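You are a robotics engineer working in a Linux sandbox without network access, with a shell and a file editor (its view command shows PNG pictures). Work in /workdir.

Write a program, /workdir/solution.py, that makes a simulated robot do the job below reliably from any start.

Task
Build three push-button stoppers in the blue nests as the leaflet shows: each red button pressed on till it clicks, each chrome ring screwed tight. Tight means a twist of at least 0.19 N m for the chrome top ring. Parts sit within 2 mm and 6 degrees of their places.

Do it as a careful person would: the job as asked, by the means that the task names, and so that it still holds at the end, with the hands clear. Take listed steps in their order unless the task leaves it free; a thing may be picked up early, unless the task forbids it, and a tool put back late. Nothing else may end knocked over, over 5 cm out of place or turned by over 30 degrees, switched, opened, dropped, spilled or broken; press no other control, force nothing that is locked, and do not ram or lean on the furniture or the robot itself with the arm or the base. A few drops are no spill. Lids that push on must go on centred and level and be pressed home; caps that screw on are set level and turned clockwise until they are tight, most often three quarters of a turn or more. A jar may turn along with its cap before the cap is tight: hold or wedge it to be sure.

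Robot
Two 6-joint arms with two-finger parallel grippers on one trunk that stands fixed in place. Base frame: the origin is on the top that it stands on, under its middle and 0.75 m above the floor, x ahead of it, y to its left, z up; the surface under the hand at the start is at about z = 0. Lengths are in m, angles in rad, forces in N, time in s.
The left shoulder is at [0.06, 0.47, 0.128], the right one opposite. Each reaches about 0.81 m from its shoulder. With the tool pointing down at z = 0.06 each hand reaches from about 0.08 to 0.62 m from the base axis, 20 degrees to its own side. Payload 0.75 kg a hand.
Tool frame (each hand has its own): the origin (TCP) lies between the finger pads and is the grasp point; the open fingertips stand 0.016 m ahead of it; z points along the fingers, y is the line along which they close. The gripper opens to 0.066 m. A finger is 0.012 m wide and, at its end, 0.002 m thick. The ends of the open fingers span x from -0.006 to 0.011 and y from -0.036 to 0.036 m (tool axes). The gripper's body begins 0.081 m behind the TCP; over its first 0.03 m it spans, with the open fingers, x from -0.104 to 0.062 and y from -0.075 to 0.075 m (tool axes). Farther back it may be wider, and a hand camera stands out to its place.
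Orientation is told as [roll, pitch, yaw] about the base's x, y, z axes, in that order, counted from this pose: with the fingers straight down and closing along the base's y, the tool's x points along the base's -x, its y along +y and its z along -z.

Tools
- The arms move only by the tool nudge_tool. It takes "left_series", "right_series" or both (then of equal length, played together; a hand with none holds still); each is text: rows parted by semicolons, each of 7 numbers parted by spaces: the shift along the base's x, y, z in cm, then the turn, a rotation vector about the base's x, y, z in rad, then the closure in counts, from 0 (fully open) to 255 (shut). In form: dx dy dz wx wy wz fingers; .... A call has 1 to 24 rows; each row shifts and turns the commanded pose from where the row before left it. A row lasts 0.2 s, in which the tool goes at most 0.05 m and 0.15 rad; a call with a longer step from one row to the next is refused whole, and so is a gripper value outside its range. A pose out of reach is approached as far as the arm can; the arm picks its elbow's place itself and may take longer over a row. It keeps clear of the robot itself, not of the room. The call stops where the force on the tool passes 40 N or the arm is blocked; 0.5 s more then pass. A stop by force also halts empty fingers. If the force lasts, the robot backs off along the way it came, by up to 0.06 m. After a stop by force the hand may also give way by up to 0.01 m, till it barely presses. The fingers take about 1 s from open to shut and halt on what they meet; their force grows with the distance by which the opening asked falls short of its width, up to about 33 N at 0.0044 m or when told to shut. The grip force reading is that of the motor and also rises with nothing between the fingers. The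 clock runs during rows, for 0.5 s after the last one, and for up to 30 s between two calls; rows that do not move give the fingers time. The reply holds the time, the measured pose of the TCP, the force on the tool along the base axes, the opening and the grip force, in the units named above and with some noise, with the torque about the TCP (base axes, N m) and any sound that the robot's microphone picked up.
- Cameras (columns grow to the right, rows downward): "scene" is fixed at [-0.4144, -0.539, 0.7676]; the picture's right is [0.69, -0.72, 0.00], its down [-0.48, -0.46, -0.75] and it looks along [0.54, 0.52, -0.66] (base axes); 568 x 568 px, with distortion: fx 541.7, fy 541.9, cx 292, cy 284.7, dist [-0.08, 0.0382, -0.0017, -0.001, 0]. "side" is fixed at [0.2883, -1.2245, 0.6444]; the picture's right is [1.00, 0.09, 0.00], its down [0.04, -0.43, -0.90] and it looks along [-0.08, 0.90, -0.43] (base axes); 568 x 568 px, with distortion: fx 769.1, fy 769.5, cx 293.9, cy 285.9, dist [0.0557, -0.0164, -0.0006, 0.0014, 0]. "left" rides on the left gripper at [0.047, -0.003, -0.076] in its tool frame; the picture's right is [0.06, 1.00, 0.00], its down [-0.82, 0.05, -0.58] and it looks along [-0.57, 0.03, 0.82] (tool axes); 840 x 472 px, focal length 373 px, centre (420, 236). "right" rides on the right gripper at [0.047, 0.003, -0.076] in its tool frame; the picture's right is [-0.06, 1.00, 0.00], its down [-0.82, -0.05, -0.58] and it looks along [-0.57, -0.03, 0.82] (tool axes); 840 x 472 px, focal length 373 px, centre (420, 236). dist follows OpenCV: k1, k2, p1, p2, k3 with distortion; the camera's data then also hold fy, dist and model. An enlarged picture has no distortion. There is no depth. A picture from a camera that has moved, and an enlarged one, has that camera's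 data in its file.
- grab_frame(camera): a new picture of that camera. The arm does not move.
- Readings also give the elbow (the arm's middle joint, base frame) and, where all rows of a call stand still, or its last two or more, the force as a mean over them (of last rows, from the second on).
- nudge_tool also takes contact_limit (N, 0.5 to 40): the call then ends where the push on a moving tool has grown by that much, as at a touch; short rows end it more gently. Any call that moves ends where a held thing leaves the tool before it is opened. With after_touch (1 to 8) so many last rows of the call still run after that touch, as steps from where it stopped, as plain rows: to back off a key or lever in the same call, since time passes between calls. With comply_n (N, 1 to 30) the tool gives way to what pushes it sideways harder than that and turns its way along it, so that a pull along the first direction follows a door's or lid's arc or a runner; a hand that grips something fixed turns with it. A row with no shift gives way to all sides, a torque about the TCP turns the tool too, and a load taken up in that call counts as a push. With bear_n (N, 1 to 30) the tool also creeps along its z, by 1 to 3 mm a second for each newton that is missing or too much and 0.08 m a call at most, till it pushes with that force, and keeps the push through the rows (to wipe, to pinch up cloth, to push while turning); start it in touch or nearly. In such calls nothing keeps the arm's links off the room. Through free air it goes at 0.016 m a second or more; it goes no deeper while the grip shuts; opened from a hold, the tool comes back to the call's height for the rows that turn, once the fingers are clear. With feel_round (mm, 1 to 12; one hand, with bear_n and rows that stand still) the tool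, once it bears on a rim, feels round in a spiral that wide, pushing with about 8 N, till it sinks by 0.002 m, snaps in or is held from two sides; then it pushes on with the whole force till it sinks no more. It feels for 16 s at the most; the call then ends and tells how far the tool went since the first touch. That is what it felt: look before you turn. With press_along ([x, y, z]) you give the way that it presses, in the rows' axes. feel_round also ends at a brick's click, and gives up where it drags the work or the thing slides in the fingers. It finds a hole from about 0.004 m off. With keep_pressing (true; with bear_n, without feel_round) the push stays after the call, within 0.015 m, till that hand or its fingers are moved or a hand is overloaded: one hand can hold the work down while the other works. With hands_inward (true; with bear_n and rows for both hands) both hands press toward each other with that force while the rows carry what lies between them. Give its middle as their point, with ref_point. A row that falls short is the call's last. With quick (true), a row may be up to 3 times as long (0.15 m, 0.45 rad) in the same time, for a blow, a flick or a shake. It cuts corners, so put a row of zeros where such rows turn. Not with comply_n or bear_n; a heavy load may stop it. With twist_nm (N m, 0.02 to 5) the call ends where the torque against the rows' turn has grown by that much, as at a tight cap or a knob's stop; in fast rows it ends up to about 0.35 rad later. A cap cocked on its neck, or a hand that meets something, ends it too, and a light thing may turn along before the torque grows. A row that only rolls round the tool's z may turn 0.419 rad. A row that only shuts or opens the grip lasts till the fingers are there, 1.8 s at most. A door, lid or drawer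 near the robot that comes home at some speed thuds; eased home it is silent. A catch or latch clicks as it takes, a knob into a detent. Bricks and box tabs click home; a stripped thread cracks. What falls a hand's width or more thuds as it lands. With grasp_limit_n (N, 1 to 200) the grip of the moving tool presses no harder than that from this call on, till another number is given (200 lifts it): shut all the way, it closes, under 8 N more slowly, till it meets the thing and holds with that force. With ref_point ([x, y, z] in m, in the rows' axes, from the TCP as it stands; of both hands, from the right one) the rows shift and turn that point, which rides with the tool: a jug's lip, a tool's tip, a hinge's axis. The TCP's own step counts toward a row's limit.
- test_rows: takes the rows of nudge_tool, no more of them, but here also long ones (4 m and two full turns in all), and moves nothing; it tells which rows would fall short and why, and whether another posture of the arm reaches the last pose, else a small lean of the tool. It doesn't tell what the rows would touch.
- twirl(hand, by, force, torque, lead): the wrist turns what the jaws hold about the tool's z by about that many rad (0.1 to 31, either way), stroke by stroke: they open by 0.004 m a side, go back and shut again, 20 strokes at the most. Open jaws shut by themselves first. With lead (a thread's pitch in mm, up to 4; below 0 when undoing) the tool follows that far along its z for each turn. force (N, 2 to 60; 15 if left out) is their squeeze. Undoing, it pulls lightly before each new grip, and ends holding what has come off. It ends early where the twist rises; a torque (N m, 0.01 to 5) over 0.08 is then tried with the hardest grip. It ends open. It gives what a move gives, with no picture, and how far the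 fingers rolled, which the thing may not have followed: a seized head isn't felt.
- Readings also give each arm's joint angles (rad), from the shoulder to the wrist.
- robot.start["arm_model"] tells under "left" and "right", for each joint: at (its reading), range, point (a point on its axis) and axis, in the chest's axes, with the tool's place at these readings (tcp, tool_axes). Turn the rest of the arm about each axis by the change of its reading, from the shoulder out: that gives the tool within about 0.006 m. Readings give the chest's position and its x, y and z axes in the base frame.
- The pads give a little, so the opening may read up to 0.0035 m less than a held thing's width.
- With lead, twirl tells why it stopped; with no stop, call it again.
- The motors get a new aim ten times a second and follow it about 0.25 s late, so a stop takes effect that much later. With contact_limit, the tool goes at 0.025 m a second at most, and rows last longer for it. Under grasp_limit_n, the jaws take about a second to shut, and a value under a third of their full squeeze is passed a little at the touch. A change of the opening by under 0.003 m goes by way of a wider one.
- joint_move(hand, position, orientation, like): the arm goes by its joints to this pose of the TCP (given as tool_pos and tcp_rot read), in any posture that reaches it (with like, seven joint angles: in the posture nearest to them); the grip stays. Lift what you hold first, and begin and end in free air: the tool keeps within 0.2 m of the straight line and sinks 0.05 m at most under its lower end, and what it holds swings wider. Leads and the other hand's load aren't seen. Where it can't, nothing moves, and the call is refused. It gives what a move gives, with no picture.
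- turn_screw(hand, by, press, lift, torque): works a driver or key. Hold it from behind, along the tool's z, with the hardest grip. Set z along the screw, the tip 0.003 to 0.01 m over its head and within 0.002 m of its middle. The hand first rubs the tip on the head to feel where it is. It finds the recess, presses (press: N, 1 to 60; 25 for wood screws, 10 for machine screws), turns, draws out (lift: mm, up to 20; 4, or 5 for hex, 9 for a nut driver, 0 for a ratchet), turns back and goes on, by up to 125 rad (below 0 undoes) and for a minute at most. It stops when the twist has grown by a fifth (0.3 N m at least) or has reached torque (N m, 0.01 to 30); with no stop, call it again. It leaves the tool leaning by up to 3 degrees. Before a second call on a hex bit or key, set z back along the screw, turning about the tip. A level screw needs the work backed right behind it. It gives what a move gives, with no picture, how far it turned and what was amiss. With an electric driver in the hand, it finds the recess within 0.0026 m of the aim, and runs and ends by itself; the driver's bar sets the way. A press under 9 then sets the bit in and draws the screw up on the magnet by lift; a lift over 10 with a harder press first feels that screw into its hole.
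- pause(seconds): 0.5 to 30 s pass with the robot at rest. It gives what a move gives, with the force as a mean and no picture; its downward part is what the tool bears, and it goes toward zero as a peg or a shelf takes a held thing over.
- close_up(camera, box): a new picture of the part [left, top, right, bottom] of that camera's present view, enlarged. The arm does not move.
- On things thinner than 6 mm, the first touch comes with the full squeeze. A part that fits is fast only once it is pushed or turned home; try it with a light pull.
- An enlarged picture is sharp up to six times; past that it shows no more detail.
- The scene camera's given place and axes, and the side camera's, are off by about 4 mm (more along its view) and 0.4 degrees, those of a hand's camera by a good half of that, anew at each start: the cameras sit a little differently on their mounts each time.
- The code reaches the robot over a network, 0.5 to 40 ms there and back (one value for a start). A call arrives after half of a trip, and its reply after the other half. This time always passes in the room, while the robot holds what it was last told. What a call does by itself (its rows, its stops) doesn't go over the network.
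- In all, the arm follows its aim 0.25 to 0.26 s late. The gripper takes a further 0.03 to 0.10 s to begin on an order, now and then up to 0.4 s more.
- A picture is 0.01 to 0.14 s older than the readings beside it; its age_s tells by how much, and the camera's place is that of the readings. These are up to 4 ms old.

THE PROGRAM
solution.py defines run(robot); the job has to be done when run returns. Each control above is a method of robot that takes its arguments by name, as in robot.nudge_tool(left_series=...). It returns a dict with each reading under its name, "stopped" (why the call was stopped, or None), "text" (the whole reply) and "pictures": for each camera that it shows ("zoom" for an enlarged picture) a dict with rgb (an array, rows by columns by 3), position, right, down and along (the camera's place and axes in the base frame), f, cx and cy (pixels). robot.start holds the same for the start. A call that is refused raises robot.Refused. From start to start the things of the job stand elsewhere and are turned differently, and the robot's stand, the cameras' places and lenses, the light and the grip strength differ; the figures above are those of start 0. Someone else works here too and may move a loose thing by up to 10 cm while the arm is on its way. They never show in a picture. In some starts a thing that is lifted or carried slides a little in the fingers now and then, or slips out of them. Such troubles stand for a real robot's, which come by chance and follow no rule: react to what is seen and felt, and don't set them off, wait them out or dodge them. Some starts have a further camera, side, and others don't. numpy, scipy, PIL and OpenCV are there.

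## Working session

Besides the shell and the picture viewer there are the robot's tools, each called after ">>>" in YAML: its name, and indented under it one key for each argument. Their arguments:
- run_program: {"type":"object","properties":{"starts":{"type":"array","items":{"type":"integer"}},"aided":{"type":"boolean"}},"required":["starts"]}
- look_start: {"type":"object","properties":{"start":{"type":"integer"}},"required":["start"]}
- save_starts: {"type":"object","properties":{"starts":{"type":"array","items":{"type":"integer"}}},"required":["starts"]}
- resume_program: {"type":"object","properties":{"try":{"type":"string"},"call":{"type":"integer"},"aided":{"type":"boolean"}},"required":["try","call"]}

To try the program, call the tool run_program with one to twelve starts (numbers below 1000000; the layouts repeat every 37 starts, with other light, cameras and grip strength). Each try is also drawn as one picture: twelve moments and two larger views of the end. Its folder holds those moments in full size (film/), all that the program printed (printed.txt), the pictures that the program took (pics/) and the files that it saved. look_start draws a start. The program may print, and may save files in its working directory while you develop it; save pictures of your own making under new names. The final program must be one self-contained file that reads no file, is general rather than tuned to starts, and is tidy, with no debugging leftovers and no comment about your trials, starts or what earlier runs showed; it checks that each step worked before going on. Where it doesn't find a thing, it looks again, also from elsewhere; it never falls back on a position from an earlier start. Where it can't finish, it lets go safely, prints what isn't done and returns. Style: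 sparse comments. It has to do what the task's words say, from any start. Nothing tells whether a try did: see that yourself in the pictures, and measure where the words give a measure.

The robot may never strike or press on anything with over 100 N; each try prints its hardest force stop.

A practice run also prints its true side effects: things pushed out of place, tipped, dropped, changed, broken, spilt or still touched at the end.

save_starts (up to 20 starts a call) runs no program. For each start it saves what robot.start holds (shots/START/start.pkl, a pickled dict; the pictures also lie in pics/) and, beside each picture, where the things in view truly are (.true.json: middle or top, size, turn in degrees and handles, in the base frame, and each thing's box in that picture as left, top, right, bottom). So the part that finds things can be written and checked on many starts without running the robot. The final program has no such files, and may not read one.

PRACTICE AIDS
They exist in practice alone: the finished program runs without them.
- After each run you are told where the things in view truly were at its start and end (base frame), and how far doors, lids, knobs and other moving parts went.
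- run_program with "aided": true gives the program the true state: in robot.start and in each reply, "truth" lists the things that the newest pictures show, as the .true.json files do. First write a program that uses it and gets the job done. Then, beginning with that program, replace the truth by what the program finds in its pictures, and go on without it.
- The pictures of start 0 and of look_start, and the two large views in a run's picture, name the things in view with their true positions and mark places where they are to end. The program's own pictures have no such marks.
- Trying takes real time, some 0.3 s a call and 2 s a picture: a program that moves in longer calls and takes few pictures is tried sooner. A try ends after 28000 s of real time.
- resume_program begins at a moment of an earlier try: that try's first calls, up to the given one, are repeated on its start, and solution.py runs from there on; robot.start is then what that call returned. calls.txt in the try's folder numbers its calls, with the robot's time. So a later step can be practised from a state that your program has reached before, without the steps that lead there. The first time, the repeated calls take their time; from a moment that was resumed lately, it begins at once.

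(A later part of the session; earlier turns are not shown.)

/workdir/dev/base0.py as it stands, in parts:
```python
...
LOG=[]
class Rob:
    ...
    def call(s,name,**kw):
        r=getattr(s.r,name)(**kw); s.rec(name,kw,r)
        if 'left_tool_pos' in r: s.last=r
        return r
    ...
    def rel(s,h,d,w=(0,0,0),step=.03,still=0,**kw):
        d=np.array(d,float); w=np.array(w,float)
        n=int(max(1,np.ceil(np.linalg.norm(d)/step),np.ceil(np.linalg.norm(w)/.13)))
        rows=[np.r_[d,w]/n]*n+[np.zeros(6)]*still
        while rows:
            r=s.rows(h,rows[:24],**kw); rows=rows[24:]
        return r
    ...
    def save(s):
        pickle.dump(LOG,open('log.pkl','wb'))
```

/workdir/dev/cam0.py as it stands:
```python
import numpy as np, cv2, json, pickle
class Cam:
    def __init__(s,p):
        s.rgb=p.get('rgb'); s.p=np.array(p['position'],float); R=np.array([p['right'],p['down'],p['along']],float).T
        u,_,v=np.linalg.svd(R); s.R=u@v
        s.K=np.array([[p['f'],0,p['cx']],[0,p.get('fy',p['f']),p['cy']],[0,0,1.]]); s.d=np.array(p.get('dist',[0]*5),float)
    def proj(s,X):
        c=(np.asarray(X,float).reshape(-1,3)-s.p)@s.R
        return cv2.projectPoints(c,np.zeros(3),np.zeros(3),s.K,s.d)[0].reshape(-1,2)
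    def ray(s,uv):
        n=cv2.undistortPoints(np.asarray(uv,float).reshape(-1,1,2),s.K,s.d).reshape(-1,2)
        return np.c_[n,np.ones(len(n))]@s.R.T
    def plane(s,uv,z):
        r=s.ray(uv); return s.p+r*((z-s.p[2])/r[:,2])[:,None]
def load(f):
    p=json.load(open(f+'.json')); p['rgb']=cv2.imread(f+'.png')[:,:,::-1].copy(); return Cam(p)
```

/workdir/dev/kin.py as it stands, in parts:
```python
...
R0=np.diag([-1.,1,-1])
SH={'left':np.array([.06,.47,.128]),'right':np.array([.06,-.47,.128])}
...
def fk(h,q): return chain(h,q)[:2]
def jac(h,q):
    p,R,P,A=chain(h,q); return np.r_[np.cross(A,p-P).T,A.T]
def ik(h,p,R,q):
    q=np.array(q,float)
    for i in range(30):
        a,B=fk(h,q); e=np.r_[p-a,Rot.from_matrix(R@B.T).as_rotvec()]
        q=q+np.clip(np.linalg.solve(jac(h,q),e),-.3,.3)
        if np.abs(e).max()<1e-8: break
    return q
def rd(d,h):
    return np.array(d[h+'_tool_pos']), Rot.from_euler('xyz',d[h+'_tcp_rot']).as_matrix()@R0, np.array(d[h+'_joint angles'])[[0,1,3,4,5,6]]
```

View /workdir/v/m.png

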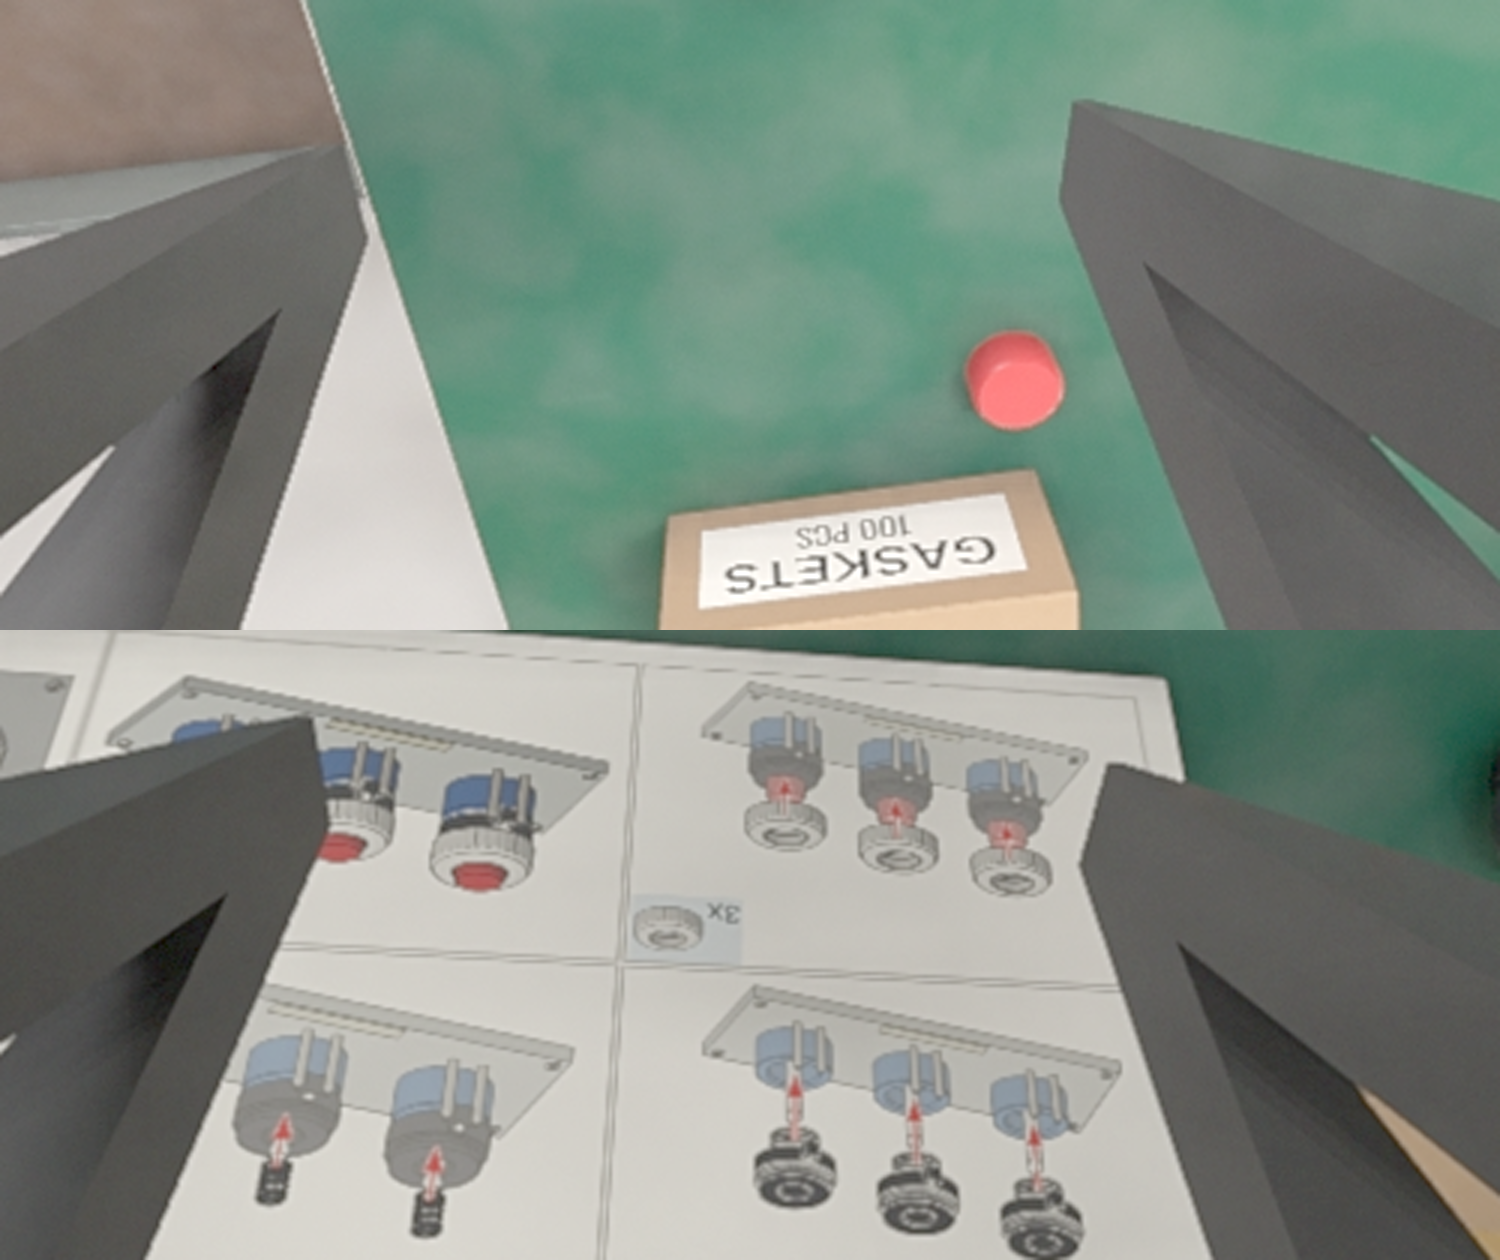

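```bash
cd /workdir/dev; cat > fing.py <<'EOF'
from cam0 import *
from kin import *
from scipy.optimize import least_squares
np.set_printoptions(precision=1,suppress=True,linewidth=200)
def line(g,a,b,L):
    a,b=np.array(a,float),np.array(b,float); t=(b-a)/np.linalg.norm(b-a); n=np.array([t[1],-t[0]])
    for LL in (L,2):
        P=a+np.linspace(.12,.88,25)[:,None]*(b-a); s=np.arange(-LL,LL+.01,.25)
        Q=(P[:,None]+s[None,:,None]*n-.5).astype(np.float32); G=cv2.remap(g,Q[...,0],Q[...,1],cv2.INTER_CUBIC)
        d=s[G.argmax(1)]; x=np.linspace(.12,.88,25)
        c=least_squares(lambda c:c[0]+c[1]*x-d,[np.median(d),0],loss='cauchy',f_scale=.3).x
        a,b=a+n*c[0],b+n*(c[0]+c[1])
    return np.cross(np.r_[a,1],np.r_[b,1]),np.median(abs(c[0]+c[1]*x-d))
out=[]
for i in range(20):
  s=pickle.load(open(f'/workdir/shots/{i}/start.pkl','rb'))
  for h in SH:
    c=Cam(s['pictures'][h]); m=s['arm_model'][h]; T=np.array(m['tool_axes']).T; p=np.array(m['tcp'])+s['chest position']
    c.p=T.T@(c.p-p); c.R=T.T@c.R; I=cv2.GaussianBlur(c.rgb.astype(np.float32),(0,0),.8)
    fc=np.median(np.r_[I[260:300,20:120].reshape(-1,3),I[260:290,720:820].reshape(-1,3)],0)
    dist=np.linalg.norm(I-fc,axis=2); Lg=np.log(I+15); g=np.sqrt(sum(cv2.Sobel(Lg,-1,a,1-a)**2 for a in(0,1)).sum(2))
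    best=None; pts={}
    for sd in(-1,1):
        X=np.array([[.024,sd*.043,-.012],[.006,sd*.035,.016],[.006,sd*.033,.016],[-.006,sd*.033,.016],[-.0165,sd*.033,-.012]])
        uv=c.proj(X); t=np.zeros(g.shape,np.float32); cv2.polylines(t,[uv[1:].astype(np.int32)],False,1,2)
        r=cv2.matchTemplate(cv2.copyMakeBorder(np.minimum(g,1),35,35,35,35,0),t,cv2.TM_CCORR); dy,dx=np.array(np.unravel_index(r.argmax(),r.shape))-35; uv+=[dx,dy]
        l1,e1=line(g,uv[1],uv[1]+[sd*60,14 if (sd>0)==(h=='right') and sd>0 or (sd<0 and h=='left') else 21],5); l2,e2=line(g,uv[2],uv[3],3); l3,e3=line(g,uv[3],uv[4],5)
        A=np.cross(l1,l2); B=np.cross(l2,l3); A=A[:2]/A[2]; B=B[:2]/B[2]
        y=lambda l,v:np.array([-(l[1]*v+l[2])/l[0],v]); x=lambda l,u:np.array([u,-(l[0]*u+l[2])/l[1]])
        r=c.ray([x(l1,A[0]+sd*70),A,B,y(l3,B[1]+70)]); W=c.p+r*((sd*s[h+'_grip_width']/2-c.p[1])/r[:,1])[:,None]
        out.append(np.r_[i,h=='left',sd,W[:,[0,2]].ravel()*1000,max(e1,e2,e3)])
    mat=I[5:120].reshape(-1,3); k=(mat[:,1]>1.25*mat[:,0])&(mat[:,1]>mat[:,2]); mc=np.median(mat[k],0) if k.any() else fc
    if i%3==0: print(i,h,fc,mc,mc/fc*fc.mean())
o=np.array(out); o=o[o[:,-1]<.3]; print(len(o))
for hh in(0,1):
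  for sd in(-1,1):
    k=o[(o[:,1]==hh)&(o[:,2]==sd)][:,3:-1]; print(hh,sd,np.median(k,0),k.std(0),np.median(k-np.tile(k[:,4:6],4),0))
EOF
python3 fing.py
```

```text
0 left [21.7 21.4 20. ] [27.6 56.1 42.4] [26.8 55.2 44.6]
0 right [27.6 25.8 24.2] [29.3 56.6 41.6] [27.5 56.8 44.4]
3 left [26.2 26.7 23.8] [34.7 63.8 49.1] [33.9 61.1 52.7]
3 right [30.4 29.7 28.1] [30.9 60.4 46.7] [29.9 59.7 48.9]
6 left [22.8 22.2 20.1] [24.4 48.6 36.3] [23.2 47.5 39.2]
6 right [31.3 33.5 29.8] [34.8 69.3 49.4] [35.  65.3 52.2]
9 left [21.6 20.4 17.4] [31.4 60.3 44.1] [28.7 58.5 50.3]
9 right [31.5 29.8 26.9] [56.4 92.5 66.6] [52.6 91.4 72.7]
12 left [27.2 28.  27.7] [34.1 67.  55.9] [34.6 66.2 55.8]
12 right [25.  26.9 26.9] [28.8 57.7 46.7] [30.3 56.3 45.6]
15 left [37.6 36.1 35.6] [36.8 69.9 54.4] [35.7 70.6 55.7]
15 right [27.  28.6 27.7] [32.8 65.3 51.5] [33.7 63.3 51.7]
18 left [22.3 22.8 21.8] [31.4 61.  49.6] [31.4 59.6 50.7]
18 right [30.  32.7 33.1] [28.1 60.6 48.9] [29.9 59.1 47.3]
9
0 -1 [ 20.  -14.2  10.9  25.2  -6.2  24.6 -13.   -0.5] [2.6 2.5 2.6 3.3 0.1 2.7 2.3 0.9] [ 26.3 -38.7  17.2   0.6   0.    0.   -6.8 -25.1]
0 1 [ 20.9 -19.4   9.5  13.3  -2.   13.8  -6.2  -8.9] [1.1 1.2 0.7 2.7 3.1 2.9 1.2 1.2] [ 22.2 -33.1  11.4  -0.4   0.    0.   -4.2 -25.1]
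1 -1 [ 21.2 -19.4  10.1  16.5  -2.5  16.9  -8.7  -6.8] [0.1 1.  0.4 2.1 1.4 2.3 3.8 1.7] [ 23.7 -36.3  12.6  -0.4   0.    0.   -6.2 -23.7]
1 1 [ 22.3 -19.7  13.3  10.9   2.9  10.9  -1.7 -12.5] [0.  0.8 0.1 1.2 0.4 1.1 0.7 1. ] [ 19.4 -30.6  10.3   0.1   0.    0.   -4.7 -23.4]
```

```bash
cd /workdir; cat dev/kin.py dev/base0.py > solution.py; cat >> solution.py <<'EOF'
def run(robot):
    R=Rob(robot); cmd={}
    E=lambda *a:Rot.from_euler('xyz',a).as_matrix()@R0
    def cmove(h,p,Rm,still=3,step=.04):
        p0,Ra=cmd[h]; r=R.rel(h,p-p0,Rot.from_matrix(Rm@Ra.T).as_rotvec(),still=still,step=step); cmd[h]=(p,Rm)
    for h,s in (('left',1),('right',-1)):
        p=np.array([.28,.42*s,.2]); r=R.call('joint_move',hand=h,position=p.tolist(),orientation=[0,0,0]); cmd[h]=(p,E(0,0,0))
    for h,s in (('left',1),('right',-1)):
        for p,y in (([.25,.4,.11],0),([.3,.25,.11],1),([.22,.1,.11],-1),([.25,-.01,.11],0),([.25,.2,.25],0),([.28,.42,.2],0)):
            p=np.array(p)*[1,s,1]; cmove(h,p,E(0,0,y*s),still=0)
            q=ik(h,p,E(0,0,y*s),rd(R.last,h)[2]); sg=np.array([1,1,-1,1,1,1.])
            for k in (-1,1,-1,1):
                cmove(h,*fk(h,q+k*.03*sg*[.5,1.2,1,.7,.7,.7]),still=3,step=.02)
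                LOG.append(('mark',dict(h=h,qc=ik(h,*cmd[h],q)),R.last and LOG[-1][2]))
    R.save()
EOF
```

```text
(no output)
```

>>> run_program:
  starts: [37,38]

```text
start 37: the program ran to its end; ended at 98 s after 62 calls; force stops 0; side effects: none; picture: runs/007_start37/film.png
truly, at the start (base frame, m): white stopper valve middle [0.085, -0.021, 0.031], turned 144.0 degrees; orange valve gasket middle [0.265, 0.32, 0.036], turned -90.0 degrees; black stopper body middle [0.286, 0.462, 0.021], turned -46.0 degrees; small steel spring middle [0.499, -0.355, 0.011], turned -7.0 degrees; white stopper valve middle [0.082, 0.137, 0.031], turned 79.0 degrees; orange valve gasket middle [0.265, 0.25, 0.036], turned -90.0 degrees; black stopper body middle [-0.014, 0.164, 0.021], turned -70.0 degrees; small steel spring middle [0.338, -0.008, 0.011], turned 24.0 degrees; white stopper valve middle [0.389, 0.219, 0.031], turned -71.0 degrees; orange valve gasket middle [0.265, 0.18, 0.036], turned -90.0 degrees; black stopper body middle [0.302, 0.086, 0.021], turned -132.0 degrees; small steel spring middle [0.065, -0.075, 0.011], turned -24.0 degrees; red push button middle [0.089, -0.14, 0.008], turned 68.0 degrees; chrome top ring middle [0.34, -0.066, 0.01], turned 171.0 degrees; red push button middle [0.157, -0.226, 0.008], turned -167.0 degrees; chrome top ring middle [0.428, -0.355, 0.01], turned 9.0 degrees
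truly, at the end (base frame, m): white stopper valve middle [0.085, -0.021, 0.031], turned 144.0 degrees; orange valve gasket middle [0.265, 0.32, 0.036], turned -90.0 degrees; black stopper body middle [0.286, 0.462, 0.021], turned -46.0 degrees; small steel spring middle [0.499, -0.355, 0.011], turned -7.0 degrees; white stopper valve middle [0.082, 0.137, 0.031], turned 79.0 degrees; orange valve gasket middle [0.265, 0.25, 0.036], turned -90.0 degrees; black stopper body middle [-0.014, 0.164, 0.021], turned -70.0 degrees; small steel spring middle [0.338, -0.008, 0.011], turned 24.0 degrees; white stopper valve middle [0.389, 0.219, 0.031], turned -71.0 degrees; orange valve gasket middle [0.265, 0.18, 0.036], turned -90.0 degrees; black stopper body middle [0.302, 0.086, 0.021], turned -132.0 degrees; small steel spring middle [0.065, -0.075, 0.011], turned -24.0 degrees; red push button middle [0.089, -0.14, 0.008], turned 68.0 degrees; chrome top ring middle [0.34, -0.066, 0.01], turned 171.0 degrees; red push button middle [0.157, -0.226, 0.008], turned -167.0 degrees; chrome top ring middle [0.428, -0.355, 0.01], turned 9.0 degrees

start 38: the program ran to its end; ended at 98 s after 62 calls; force stops 0; side effects: none; picture: runs/007_start38/film.png
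truly, at the start (base frame, m): white stopper valve middle [0.278, 0.446, 0.031], turned -67.0 degrees; orange valve gasket middle [0.315, 0.32, 0.036], turned -90.0 degrees; black stopper body middle [0.184, 0.261, 0.021], turned 69.0 degrees; small steel spring middle [0.311, -0.395, 0.017], turned -164.0 degrees; white stopper valve middle [0.091, 0.037, 0.031], turned 1.0 degrees; orange valve gasket middle [0.315, 0.25, 0.036], turned -90.0 degrees; black stopper body middle [0.407, 0.094, 0.021], turned -65.0 degrees; small steel spring middle [0.412, -0.019, 0.011], turned -179.0 degrees; white stopper valve middle [0.431, -0.085, 0.031], turned -116.0 degrees; orange valve gasket middle [0.315, 0.18, 0.036], turned -90.0 degrees; black stopper body middle [0.469, 0.309, 0.021], turned 134.0 degrees; small steel spring middle [0.12, -0.076, 0.011], turned 153.0 degrees; red push button middle [0.159, 0.047, 0.008], turned -164.0 degrees; chrome top ring middle [0.381, -0.44, 0.01], turned -120.0 degrees; red push button middle [0.345, -0.071, 0.008], turned -34.0 degrees; chrome top ring middle [0.435, -0.303, 0.01], turned -118.0 degrees
truly, at the end (base frame, m): white stopper valve middle [0.278, 0.446, 0.031], turned -67.0 degrees; orange valve gasket middle [0.315, 0.32, 0.036], turned -90.0 degrees; black stopper body middle [0.184, 0.261, 0.021], turned 69.0 degrees; small steel spring middle [0.311, -0.395, 0.017], turned -164.0 degrees; white stopper valve middle [0.091, 0.037, 0.031], turned 1.0 degrees; orange valve gasket middle [0.315, 0.25, 0.036], turned -90.0 degrees; black stopper body middle [0.407, 0.094, 0.021], turned -65.0 degrees; small steel spring middle [0.412, -0.019, 0.011], turned -179.0 degrees; white stopper valve middle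 [0.431, -0.085, 0.031], turned -116.0 degrees; orange valve gasket middle [0.315, 0.18, 0.036], turned -90.0 degrees; black stopper body middle [0.469, 0.309, 0.021], turned 134.0 degrees; small steel spring middle [0.12, -0.076, 0.011], turned 153.0 degrees; red push button middle [0.159, 0.047, 0.008], turned -164.0 degrees; chrome top ring middle [0.381, -0.44, 0.01], turned -120.0 degrees; red push button middle [0.345, -0.071, 0.008], turned -34.0 degrees; chrome top ring middle [0.435, -0.303, 0.01], turned -118.0 degrees
```

```bash
cd /workdir; cat > dev/a4.py <<'EOF'
import sys,pickle; sys.path.insert(0,'/workdir/dev')
from kin import *
np.set_printoptions(precision=1,suppress=True,linewidth=160)
def blend(h,d):
    p,R,q=rd(d,h); a,B=fk(h,q); B=B@Rot.from_rotvec([0,-.0008,-.0008*(1 if h=='left' else -1)]).as_matrix(); J=jac(h,q); W=np.r_[[1/.00007]*3,[1/.0005]*3]
    A=np.r_[J*W[:,None],np.eye(6)/.0005]; y=np.r_[np.r_[p-a,Rot.from_matrix(R@B.T).as_rotvec()]*W,np.zeros(6)]
    return q+np.linalg.lstsq(A,y,rcond=None)[0]
for run in sys.argv[1:]:
  L=pickle.load(open(run+'/log.pkl','rb')); print([l for l in L[1][2]['text'].split('\n') if not l.startswith(('right','chest'))])
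  for h in SH:
    M=[(kw['qc'],blend(h,d)) for n,kw,d in L if n=='mark' and kw['h']==h]
    e=np.array([a-b for a,b in M]).reshape(-1,4,6)*1000; Q=np.array([b for a,b in M])[::4]
    print(run,h); print(np.c_[abs(e[:,3]-e[:,2])/2,(e[:,3]+e[:,2])/2,Q[:,1:3]*57.3,abs(e[:,3]-e[:,1]).max(1)])
EOF
python3 dev/a4.py runs/007_start37 runs/007_start38
```

```text
['time_s: 1.9', 'left_tool_pos: [0.2812, 0.4186, 0.196]', 'left_tcp_rot: [0.009, 0.021, 0.0]', 'left_contact_force: [8.8, -3.1, 4.9]', 'left_ft_torque: [0.03, 0.35, 0.01]', 'left_grip_width: 0.0658', 'left_gripper_force: 0.1', 'left_joint angles: [0.23, -0.415, 0.0, 2.091, -0.002, 1.491, 0.23]', 'left_elbow: [-0.0045, 0.4881, 0.4276]']
runs/007_start37 left
[[  0.9  12.8   9.3   1.7   5.9   1.   -0.9 -17.7  -0.8  -0.2   1.1  -2.3 -26.2 139.8   6.9]
 [  2.   15.8   7.    2.    3.4   4.9  -0.3 -12.1 -11.2  -0.2   2.5  -0.3  -1.7 116.6   8.4]
 [  0.1  18.8   8.8   2.    3.6   1.7  -1.2 -24.3  -9.   -0.4   5.6   0.1  11.9  98.9   9.1]
 [  2.3  24.8  12.8   1.9  11.2   5.    0.8 -30.1  -0.6  -3.4  -3.5   1.5  34.4  63.2  15.8]
 [  2.   16.    7.3   1.3   4.1   1.1   2.1 -16.8  -2.3  -0.9  -2.6   3.7  -6.   94.2   9.7]
 [  1.3  10.2   6.7   2.3   6.    5.   -0.2  -5.6  -8.2  -2.4  -0.8   0.  -26.  121.5   8.7]]
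runs/007_start37 right
[[  1.6  10.7   8.9   4.3   8.    2.    1.9  -8.7  -3.8   2.2  -1.1   1.8 -26.2 139.2   3. ]
 [  4.   11.8   2.9   5.    3.1   3.6   0.7 -14.1  -6.9  -3.6  -1.    0.2  -2.1 116.9   5.1]
 [  2.7  17.2   6.9   4.    2.6   0.4  -1.1 -24.7   1.6  -0.5  -4.2   1.4  12.2  98.6   2.8]
 [  2.5  21.1   7.3   3.5   4.6   5.2   1.2 -29.9   0.   -1.7  -4.4   0.3  34.9  63.7   2. ]
 [  0.3  15.5   8.4   2.1   3.    0.1  -1.1 -20.1   1.6  -1.1  -3.7  -0.2  -5.7  93.4   5.5]
 [  0.6  12.5   8.5   3.7   5.6   1.2  -5.5 -12.3  -5.5   0.3   1.1  -7.5 -26.1 121.7   7. ]]
['time_s: 1.5', 'left_tool_pos: [0.2816, 0.4184, 0.1957]', 'left_tcp_rot: [0.007, 0.023, 0.002]', 'left_contact_force: [9.1, -2.9, 3.7]', 'left_ft_torque: [0.0, 0.28, 0.08]', 'left_grip_width: 0.0659', 'left_gripper_force: 0.1', 'left_joint angles: [0.229, -0.414, 0.0, 2.089, 0.0, 1.491, 0.229]', 'left_elbow: [-0.0044, 0.4872, 0.4248]']
runs/007_start38 left
[[  1.   12.7   6.8   3.3   4.6   0.5  -2.8  -9.6  -6.5   1.2   2.6  -0.4 -26.3 139.6   6. ]
 [  2.1  15.1   7.    1.1   3.    3.4   1.5 -14.   -9.2  -2.3   2.5   3.8  -2.  117.    9.3]
 [  3.4  19.3   8.    0.6   4.9   4.6   1.8 -20.1  -6.5  -0.9   1.5   2.9  12.1  99.1   5.5]
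 [  1.9  22.7   8.2   2.5   4.4   2.   -0.9 -29.6   0.1   2.6  -3.5  -0.6  34.5  63.5   4.3]
 [  2.2  19.    9.9   2.9   6.7   0.7   2.3 -17.3  -2.1  -0.8  -5.    2.8  -5.6  93.6   4.9]
 [  3.   13.2   6.8   2.2   3.6   1.6  -3.4 -12.4  -2.6   2.5  -3.5  -3.5 -25.8 121.4   2.7]]
runs/007_start38 right
[[  3.7  10.3   9.4   1.7   6.6   4.6  -4.2  -8.9  -5.8   0.3   0.3  -2.9 -26.3 139.3   4.2]
 [  1.7  14.7   8.    4.    4.6   1.1  -0.7 -13.5  -6.9   0.4   0.4   3.1  -2.3 117.1   7.3]
 [  0.7  16.5   7.2   4.1   1.2   0.6   2.1 -21.7  -4.   -2.2  -3.2   0.8  12.1  98.8   3.8]
 [  3.   19.3   7.3   1.7   3.9   2.8   1.9 -27.3  -2.9  -3.3  -2.8   1.   34.8  63.2   8.5]
 [  2.8  14.4   9.    1.4   5.    0.8  -0.4 -17.2  -2.8   3.6   0.1   2.3  -5.9  93.9   5. ]
 [  3.9  11.    8.1   0.2   2.6   2.6  -2.8 -11.3  -2.7  -0.2  -2.4  -4.2 -25.8 121.3   8.7]]
```

```bash
cd /workdir; cat >> dev/a4.py <<'EOF'
L=pickle.load(open('runs/007_start37/log.pkl','rb'))
for h in SH:
  M=[(kw['qc'],blend(h,d),d) for n,kw,d in L if n=='mark' and kw['h']==h]
  for a,b,d in M[8:16]: print((a-b)*1000,d[h+'_tool_pos'],d[h+'_tcp_rot'],d[h+'_joint angles'])
EOF
python3 dev/a4.py
```

```text
[  0.3 -36.4   4.9  -7.  -10.4  -1. ] [0.2258, 0.1086, 0.1028] [0.015, 0.012, -1.009] [1.147, 0.208, 0.0, 1.726, -0.014, 1.222, 0.143]
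[  3.3  -0.9 -17.4   2.2   9.7   7.5] [0.2127, 0.0961, 0.0987] [-0.011, 0.038, -0.991] [1.175, 0.244, 0.0, 1.689, 0.019, 1.244, 0.176]
[ -1.4 -43.1  -0.1  -2.4   2.    1.7] [0.2262, 0.108, 0.0987] [0.019, 0.01, -1.015] [1.148, 0.215, 0.0, 1.731, -0.019, 1.21, 0.14]
[ -1.1  -5.5 -17.8   1.6   9.2  -1.6] [0.2107, 0.0958, 0.0968] [-0.01, 0.043, -0.986] [1.178, 0.25, 0.0, 1.689, 0.019, 1.244, 0.185]
[ -1.3 -38.2   9.6  -4.6 -12.8   1.6] [0.2583, -0.0031, 0.1028] [0.019, -0.011, -0.01] [1.18, 0.6, 0.0, 1.103, -0.016, 1.454, 1.171]
[  1.9 -11.7   2.4   1.9  -8.1   0. ] [0.2404, -0.0144, 0.0951] [0.035, 0.033, 0.011] [1.208, 0.646, 0.0, 1.051, 0.019, 1.491, 1.215]
[ -1.5 -54.9  12.2  -5.3 -14.7  -3.5] [0.258, -0.003, 0.095] [0.033, -0.004, -0.005] [1.18, 0.616, 0.0, 1.1, -0.016, 1.456, 1.176]
[  3.2  -5.3 -13.3  -1.5   7.6   6.4] [0.2402, -0.014, 0.0937] [0.028, 0.033, 0.007] [1.206, 0.639, 0.0, 1.066, 0.023, 1.475, 1.208]
[ -2.3 -41.8  10.9  -4.   -7.9  -4.9] [0.2263, -0.1063, 0.1023] [-0.017, 0.009, 1.009] [1.15, 0.213, 0.0, 1.721, -0.017, 1.22, 0.147]
[-0.1 -9.6 -2.6  5.2 -1.3  1.7] [0.2127, -0.0939, 0.0993] [0.007, 0.042, 0.99] [1.178, 0.253, 0.0, 1.674, 0.016, 1.255, 0.182]
[ -3.8 -41.9   8.5  -4.6  -6.8   1. ] [0.2254, -0.1066, 0.1017] [-0.017, 0.01, 1.016] [1.152, 0.215, 0.0, 1.723, -0.016, 1.218, 0.141]
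[ 1.6 -7.5 -5.4  3.5 -1.6  1.8] [0.2127, -0.0948, 0.0994] [0.009, 0.044, 0.988] [1.176, 0.251, 0.0, 1.677, 0.017, 1.255, 0.182]
[ -2.5 -46.9   0.5  -3.1  -2.9  -3.2] [0.2579, 0.0028, 0.0957] [-0.028, -0.009, 0.007] [1.182, 0.609, 0.0, 1.112, -0.017, 1.443, 1.176]
[ 3.1 -7.7 -8.4  3.7  2.   3.6] [0.2411, 0.0136, 0.0939] [-0.033, 0.03, -0.009] [1.206, 0.642, 0.0, 1.061, 0.017, 1.48, 1.211]
[ -1.2 -51.    7.3  -5.2  -9.   -4.9] [0.2582, 0.003, 0.0956] [-0.03, -0.005, 0.004] [1.18, 0.613, 0.0, 1.105, -0.016, 1.449, 1.178]
[ 3.7 -8.9 -7.3  1.7  0.1  5.5] [0.2411, 0.0136, 0.0936] [-0.033, 0.033, -0.007] [1.206, 0.642, 0.0, 1.061, 0.019, 1.484, 1.21]
```

```bash
cd /workdir && ls && ls dev runs && wc -l dev/*.py
```

```text
dev
pics
runs
shots
solution.py
start0
v
dev:
a1.py
a2.py
a3.py
a4.py
base0.py
cam0.py
err1.py
err2.py
fing.py
geo1.py
jig0.py
jigfit.pkl
k0.py
kin.py
mont.py
obs.py
up.py

runs:
002_start0
003_start0
004_start0
005_start0
005_start1
005_start4
006_start2
007_start37
007_start38
   18 dev/a1.py
   15 dev/a2.py
   14 dev/a3.py
   17 dev/a4.py
   33 dev/base0.py
   16 dev/cam0.py
   19 dev/err1.py
   29 dev/err2.py
   37 dev/fing.py
   29 dev/geo1.py
   78 dev/jig0.py
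   14 dev/k0.py
   26 dev/kin.py
   11 dev/mont.py
   14 dev/obs.py
    4 dev/up.py
  374 total
```

```bash
cd /workdir && cat dev/kin.py dev/base0.py dev/cam0.py dev/jig0.py
```

```text
import numpy as np
from scipy.spatial.transform import Rotation as Rot
R0=np.diag([-1.,1,-1])
SH={'left':np.array([.06,.47,.128]),'right':np.array([.06,-.47,.128])}
SG={'left':np.array([-1,1,1,-1,1,-1.]),'right':np.ones(6)}
def rz(a): c,s=np.cos(a),np.sin(a); return np.array([[c,-s,0],[s,c,0],[0,0,1]])
def ry(a): c,s=np.cos(a),np.sin(a); return np.array([[c,0,s],[0,1,0],[-s,0,c]])
LINK=np.array([[0,0,0],[.05955,0,.3],[0,0,.2],[0,0,.1],[0,0,.1048],[0,0,.095]])
def chain(h,q):
    q=q*SG[h]; p=SH[h].copy(); R=np.eye(3); P=[];A=[]
    for j in range(6):
        P.append(p); A.append(R[:,2 if j in(0,3,5) else 1]*SG[h][j])
        R=R@(rz if j in(0,3,5) else ry)(q[j]); p=p+R@LINK[j]
    return p,R,np.array(P),np.array(A)
def fk(h,q): return chain(h,q)[:2]
def jac(h,q):
    p,R,P,A=chain(h,q); return np.r_[np.cross(A,p-P).T,A.T]
def ik(h,p,R,q):
    q=np.array(q,float)
    for i in range(30):
        a,B=fk(h,q); e=np.r_[p-a,Rot.from_matrix(R@B.T).as_rotvec()]
        q=q+np.clip(np.linalg.solve(jac(h,q),e),-.3,.3)
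        if np.abs(e).max()<1e-8: break
    return q
def rd(d,h):
    return np.array(d[h+'_tool_pos']), Rot.from_euler('xyz',d[h+'_tcp_rot']).as_matrix()@R0, np.array(d[h+'_joint angles'])[[0,1,3,4,5,6]]
import numpy as np, pickle, time
from scipy.spatial.transform import Rotation as Rot
R0=np.diag([-1.,1,-1])
LOG=[]
class Rob:
    def __init__(s,robot):
        s.r=robot; s.last=robot.start; s.grip={'left':0,'right':0}
        s.rec('start',{},robot.start)
    def rec(s,name,kw,r):
        d={k:v for k,v in r.items() if k!='pictures'}
        d['pictures']={c:{k:v for k,v in p.items() if k!='rgb'} for c,p in r.get('pictures',{}).items()}
        LOG.append((name,kw,d))
    def call(s,name,**kw):
        r=getattr(s.r,name)(**kw); s.rec(name,kw,r)
        if 'left_tool_pos' in r: s.last=r
        return r
    def pose(s,h):
        return np.array(s.last[h+'_tool_pos']), Rot.from_euler('xyz',s.last[h+'_tcp_rot']).as_matrix()@R0
    def rows(s,h,rows,**kw):
        t=';'.join(' '.join('%.5f'%v for v in list(np.array(r[:3])*100)+list(r[3:6]))+' %d'%s.grip[h] for r in rows)
        return s.call('nudge_tool',**{h+'_series':t},**kw)
    def rel(s,h,d,w=(0,0,0),step=.03,still=0,**kw):
        d=np.array(d,float); w=np.array(w,float)
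        n=int(max(1,np.ceil(np.linalg.norm(d)/step),np.ceil(np.linalg.norm(w)/.13)))
        rows=[np.r_[d,w]/n]*n+[np.zeros(6)]*still
        while rows:
            r=s.rows(h,rows[:24],**kw); rows=rows[24:]
        return r
    def goto(s,h,p,rpy=(0,0,0),**kw):
        p0,Ra=s.pose(h); Rb=Rot.from_euler('xyz',rpy).as_matrix()@R0
        return s.rel(h,np.array(p)-p0,Rot.from_matrix(Rb@Ra.T).as_rotvec(),**kw)
    def save(s):
        pickle.dump(LOG,open('log.pkl','wb'))
import numpy as np, cv2, json, pickle
class Cam:
    def __init__(s,p):
        s.rgb=p.get('rgb'); s.p=np.array(p['position'],float); R=np.array([p['right'],p['down'],p['along']],float).T
        u,_,v=np.linalg.svd(R); s.R=u@v
        s.K=np.array([[p['f'],0,p['cx']],[0,p.get('fy',p['f']),p['cy']],[0,0,1.]]); s.d=np.array(p.get('dist',[0]*5),float)
    def proj(s,X):
        c=(np.asarray(X,float).reshape(-1,3)-s.p)@s.R
        return cv2.projectPoints(c,np.zeros(3),np.zeros(3),s.K,s.d)[0].reshape(-1,2)
    def ray(s,uv):
        n=cv2.undistortPoints(np.asarray(uv,float).reshape(-1,1,2),s.K,s.d).reshape(-1,2)
        return np.c_[n,np.ones(len(n))]@s.R.T
    def plane(s,uv,z):
        r=s.ray(uv); return s.p+r*((z-s.p[2])/r[:,2])[:,None]
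def load(f):
    p=json.load(open(f+'.json')); p['rgb']=cv2.imread(f+'.png')[:,:,::-1].copy(); return Cam(p)
import sys,glob; sys.path.insert(0,'/workdir/dev')
from cam0 import *
from kin import *
from scipy.optimize import least_squares
TH=np.linspace(0,2*np.pi,72,endpoint=False)
def circ(c,r,z): return np.c_[c[0]+r*np.cos(TH),c[1]+r*np.sin(TH),np.full(len(TH),z)]
def proj(c,X,p=None,R=None):
    v=(X-(c.p if p is None else p))@(c.R if R is None else R); return v[:,:2]/np.maximum(v[:,2:],.01)*c.K[0,0]+c.K[:2,2]
def hull(c,X,step=4):
    uv=proj(c,X); i=cv2.convexHull(uv.astype(np.float32),returnPoints=False).ravel(); i=np.r_[i,i[0]]
    s=np.r_[0,np.cumsum(np.linalg.norm(np.diff(uv[i],axis=0),axis=1))]; t=np.linspace(0,s[-1],min(int(s[-1]/step),200),endpoint=False)+.5
    k=np.clip(np.searchsorted(s,t)-1,0,len(s)-2); f=((t-s[k])/(s[k+1]-s[k]))[:,None]
    d=uv[i[k+1]]-uv[i[k]]; n=np.c_[d[:,1],-d[:,0]]; n/=np.linalg.norm(n,axis=1)[:,None]
    return X[i[k]]*(1-f)+X[i[k+1]]*f,n
def inside(uv,poly): return np.array([cv2.pointPolygonTest(poly.astype(np.float32),tuple(map(float,u)),True) for u in uv])
def sm(x,a,b): return np.clip((x-a)/(b-a),0,1)
def classes(rgb):
    r,g,b=cv2.GaussianBlur(rgb.astype(np.float32),(0,0),.7).transpose(2,0,1)
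    s=r+g+b+20
    return dict(blue=sm((b-r)/s,.10,.22)*sm((b-g)/s,.02,.08),green=sm((g-r)/s,.06,.14)*sm((g-b)/s,0,.04),dark=sm(-np.maximum(g,b),-50,-35)*sm(-abs(g-r)/s,-.08,-.04))
def edges(c,X,n,ins,out,L):
    s=np.arange(-L-4,L+4.01,.5); uv=proj(c,X); P=(uv[:,None]+n[:,None]*s[None,:,None]-.5).astype(np.float32)
    g=lambda im:cv2.remap(im,P[...,0],P[...,1],cv2.INTER_LINEAR)
    I=g(c.f32); G=np.linalg.norm(I[:,9:-7]-I[:,7:-9],axis=2)
    a,b=g(ins),g(out); m=len(s)-16
    if out.min()==1:
        G=np.maximum(I[:,7:-9,0]-I[:,9:-7,0],0); gr=g(c.C['green']); b=np.maximum(gr,np.roll(gr,-4,1))*.3+.7*(gr[:,-6:].max(1,keepdims=True)>.3)
    gate=(a[:,2:2+m]+a[:,4:4+m])*(b[:,12:12+m]+b[:,14:14+m])/4
    S=G*gate; k=np.clip(S.argmax(1),1,m-2); i=np.arange(len(k))
    for _ in range(2): k=np.clip(k+np.argmax([G[i,k-1],G[i,k],G[i,k+1]],0)-1,1,m-2)
    y0,y1,y2=G[i,k-1],G[i,k],G[i,k+1]; d=s[8+k]+.5*np.clip(.5*(y0-y2)/np.minimum(y0-2*y1+y2,-1e-6),-1,1)
    H,W=c.rgb.shape[:2]; ok=(gate[i,k]>.5)&(y1>4)&(uv[:,0]>5)&(uv[:,0]<W-5)&(uv[:,1]>5)&(uv[:,1]<H-5)
    return uv+n*d[:,None],ok
def jigmodel(c,J,geo):
    pitch,ro,zt,ri,x0,x1,hl=geo; out=[]
    for k in(-1,0,1):
        cc=J+[0,k*pitch]
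        X,n=hull(c,np.r_[circ(cc,ro,.008),circ(cc,ro,zt-.001),circ(cc,ro-.001,zt)]); out.append((X,n,'blue','nb'))
        A,B=circ(cc,ri,.008),circ(cc,ri,zt-.002)
        for U,V in((A,B),(B,A)):
            X,n=hull(c,U); m=inside(proj(c,X),proj(c,V))>2
            if m.any(): out.append((X[m],-n[m],'blue','nb'))
    X,n=hull(c,np.array([[J[0]+x,J[1]+y,z] for x in(x0,x1) for y in(-hl,hl) for z in(.0075,)]),6); out.append((X,n,'ng','any'))
    return out
GEO=np.array([.085,.026,.032,.017,-.058,.042,.135])
def fitjig(c,J,geo=GEO):
    c.f32=c.rgb.astype(np.float32); c.C=C=classes(c.rgb); C['nb']=(1-C['blue'])*(1-C['dark']); C['ng']=(1-C['green'])*(1-C['dark'])*(1-C['blue'])
    C['any']=np.ones_like(C['blue'])
    # coarse
    m=np.zeros(c.rgb.shape[:2],np.float32)
    for k in(-1,0,1):
        cc=J+[0,k*geo[0]]; cv2.fillConvexPoly(m,cv2.convexHull(proj(c,np.r_[circ(cc,.026,.008),circ(cc,.026,.032)]).astype(np.int32)),1)
        cv2.fillConvexPoly(m,cv2.convexHull(proj(c,circ(cc,.014,.02)).astype(np.int32)),0)
    m=m-cv2.blur(m,(41,41)); r=cv2.matchTemplate(cv2.copyMakeBorder(C['blue'],60,60,60,60,0),m,cv2.TM_CCORR); dy,dx=np.array(np.unravel_index(r.argmax(),r.shape))-60
    c.R=c.R@Rot.from_rotvec([dy/373,-dx/373,0]).as_matrix(); p0,R0_=c.p.copy(),c.R.copy()
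    for L in(20,14,8,5,3,2,2):
        D=[]
        for X,n,a,b in jigmodel(c,J,geo):
            u,ok=edges(c,X,n,C[a],C[b],L); D.append(np.c_[X,n,u][ok])
        D=np.vstack(D)
        f=lambda x:np.r_[((proj(c,D[:,:3],c.p+x[:3],Rot.from_rotvec(x[3:]).as_matrix()@c.R)-D[:,5:])*D[:,3:5]).sum(1),x[:3]*20,x[3:]*5]
        s=least_squares(f,np.zeros(6),loss='cauchy',f_scale=L/6,x_scale=[.1]*3+[1]*3); x=s.x
        c.p=c.p+x[:3]; c.R=Rot.from_rotvec(x[3:]).as_matrix()@c.R
    c.D=D; return len(D),np.median(abs(s.fun))
if __name__=='__main__':
    np.set_printoptions(precision=1,suppress=True,linewidth=200)
    res={}
    for run,J in(('005_start0',[.228,-.02]),('005_start1',[.278,-.02]),('005_start4',[.328,.08])):
        Lg=pickle.load(open(f'/workdir/runs/{run}/log.pkl','rb')); fs=[f for f in sorted(glob.glob(f'/workdir/runs/{run}/pics/*.png')) if '000_' not in f]
        ii=[i for i,l in enumerate(Lg) if l[0]=='grab_frame']; out=[]
        for f,i in zip(fs,ii):
            c=load(f[:-4]); p,R=c.p.copy(),c.R.copy(); h=Lg[i][1]['camera']
            try: n,e=fitjig(c,np.array(J))
            except Exception as ex: n,e=0,9
            out.append(dict(f=f,h=h,p=p,R=R,pt=c.p,Rt=c.R,n=n,e=e,q=rd(Lg[i-1][2],h),D=getattr(c,'D',None)))
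            if 0: print(f[-13:],n,'%.2f'%e,(c.p-p)*1000,np.degrees(Rot.from_matrix(c.R@R.T).as_rotvec()).round(2).tolist())
        res[run]=out
    pickle.dump(res,open('/workdir/dev/jigfit.pkl','wb'))
```

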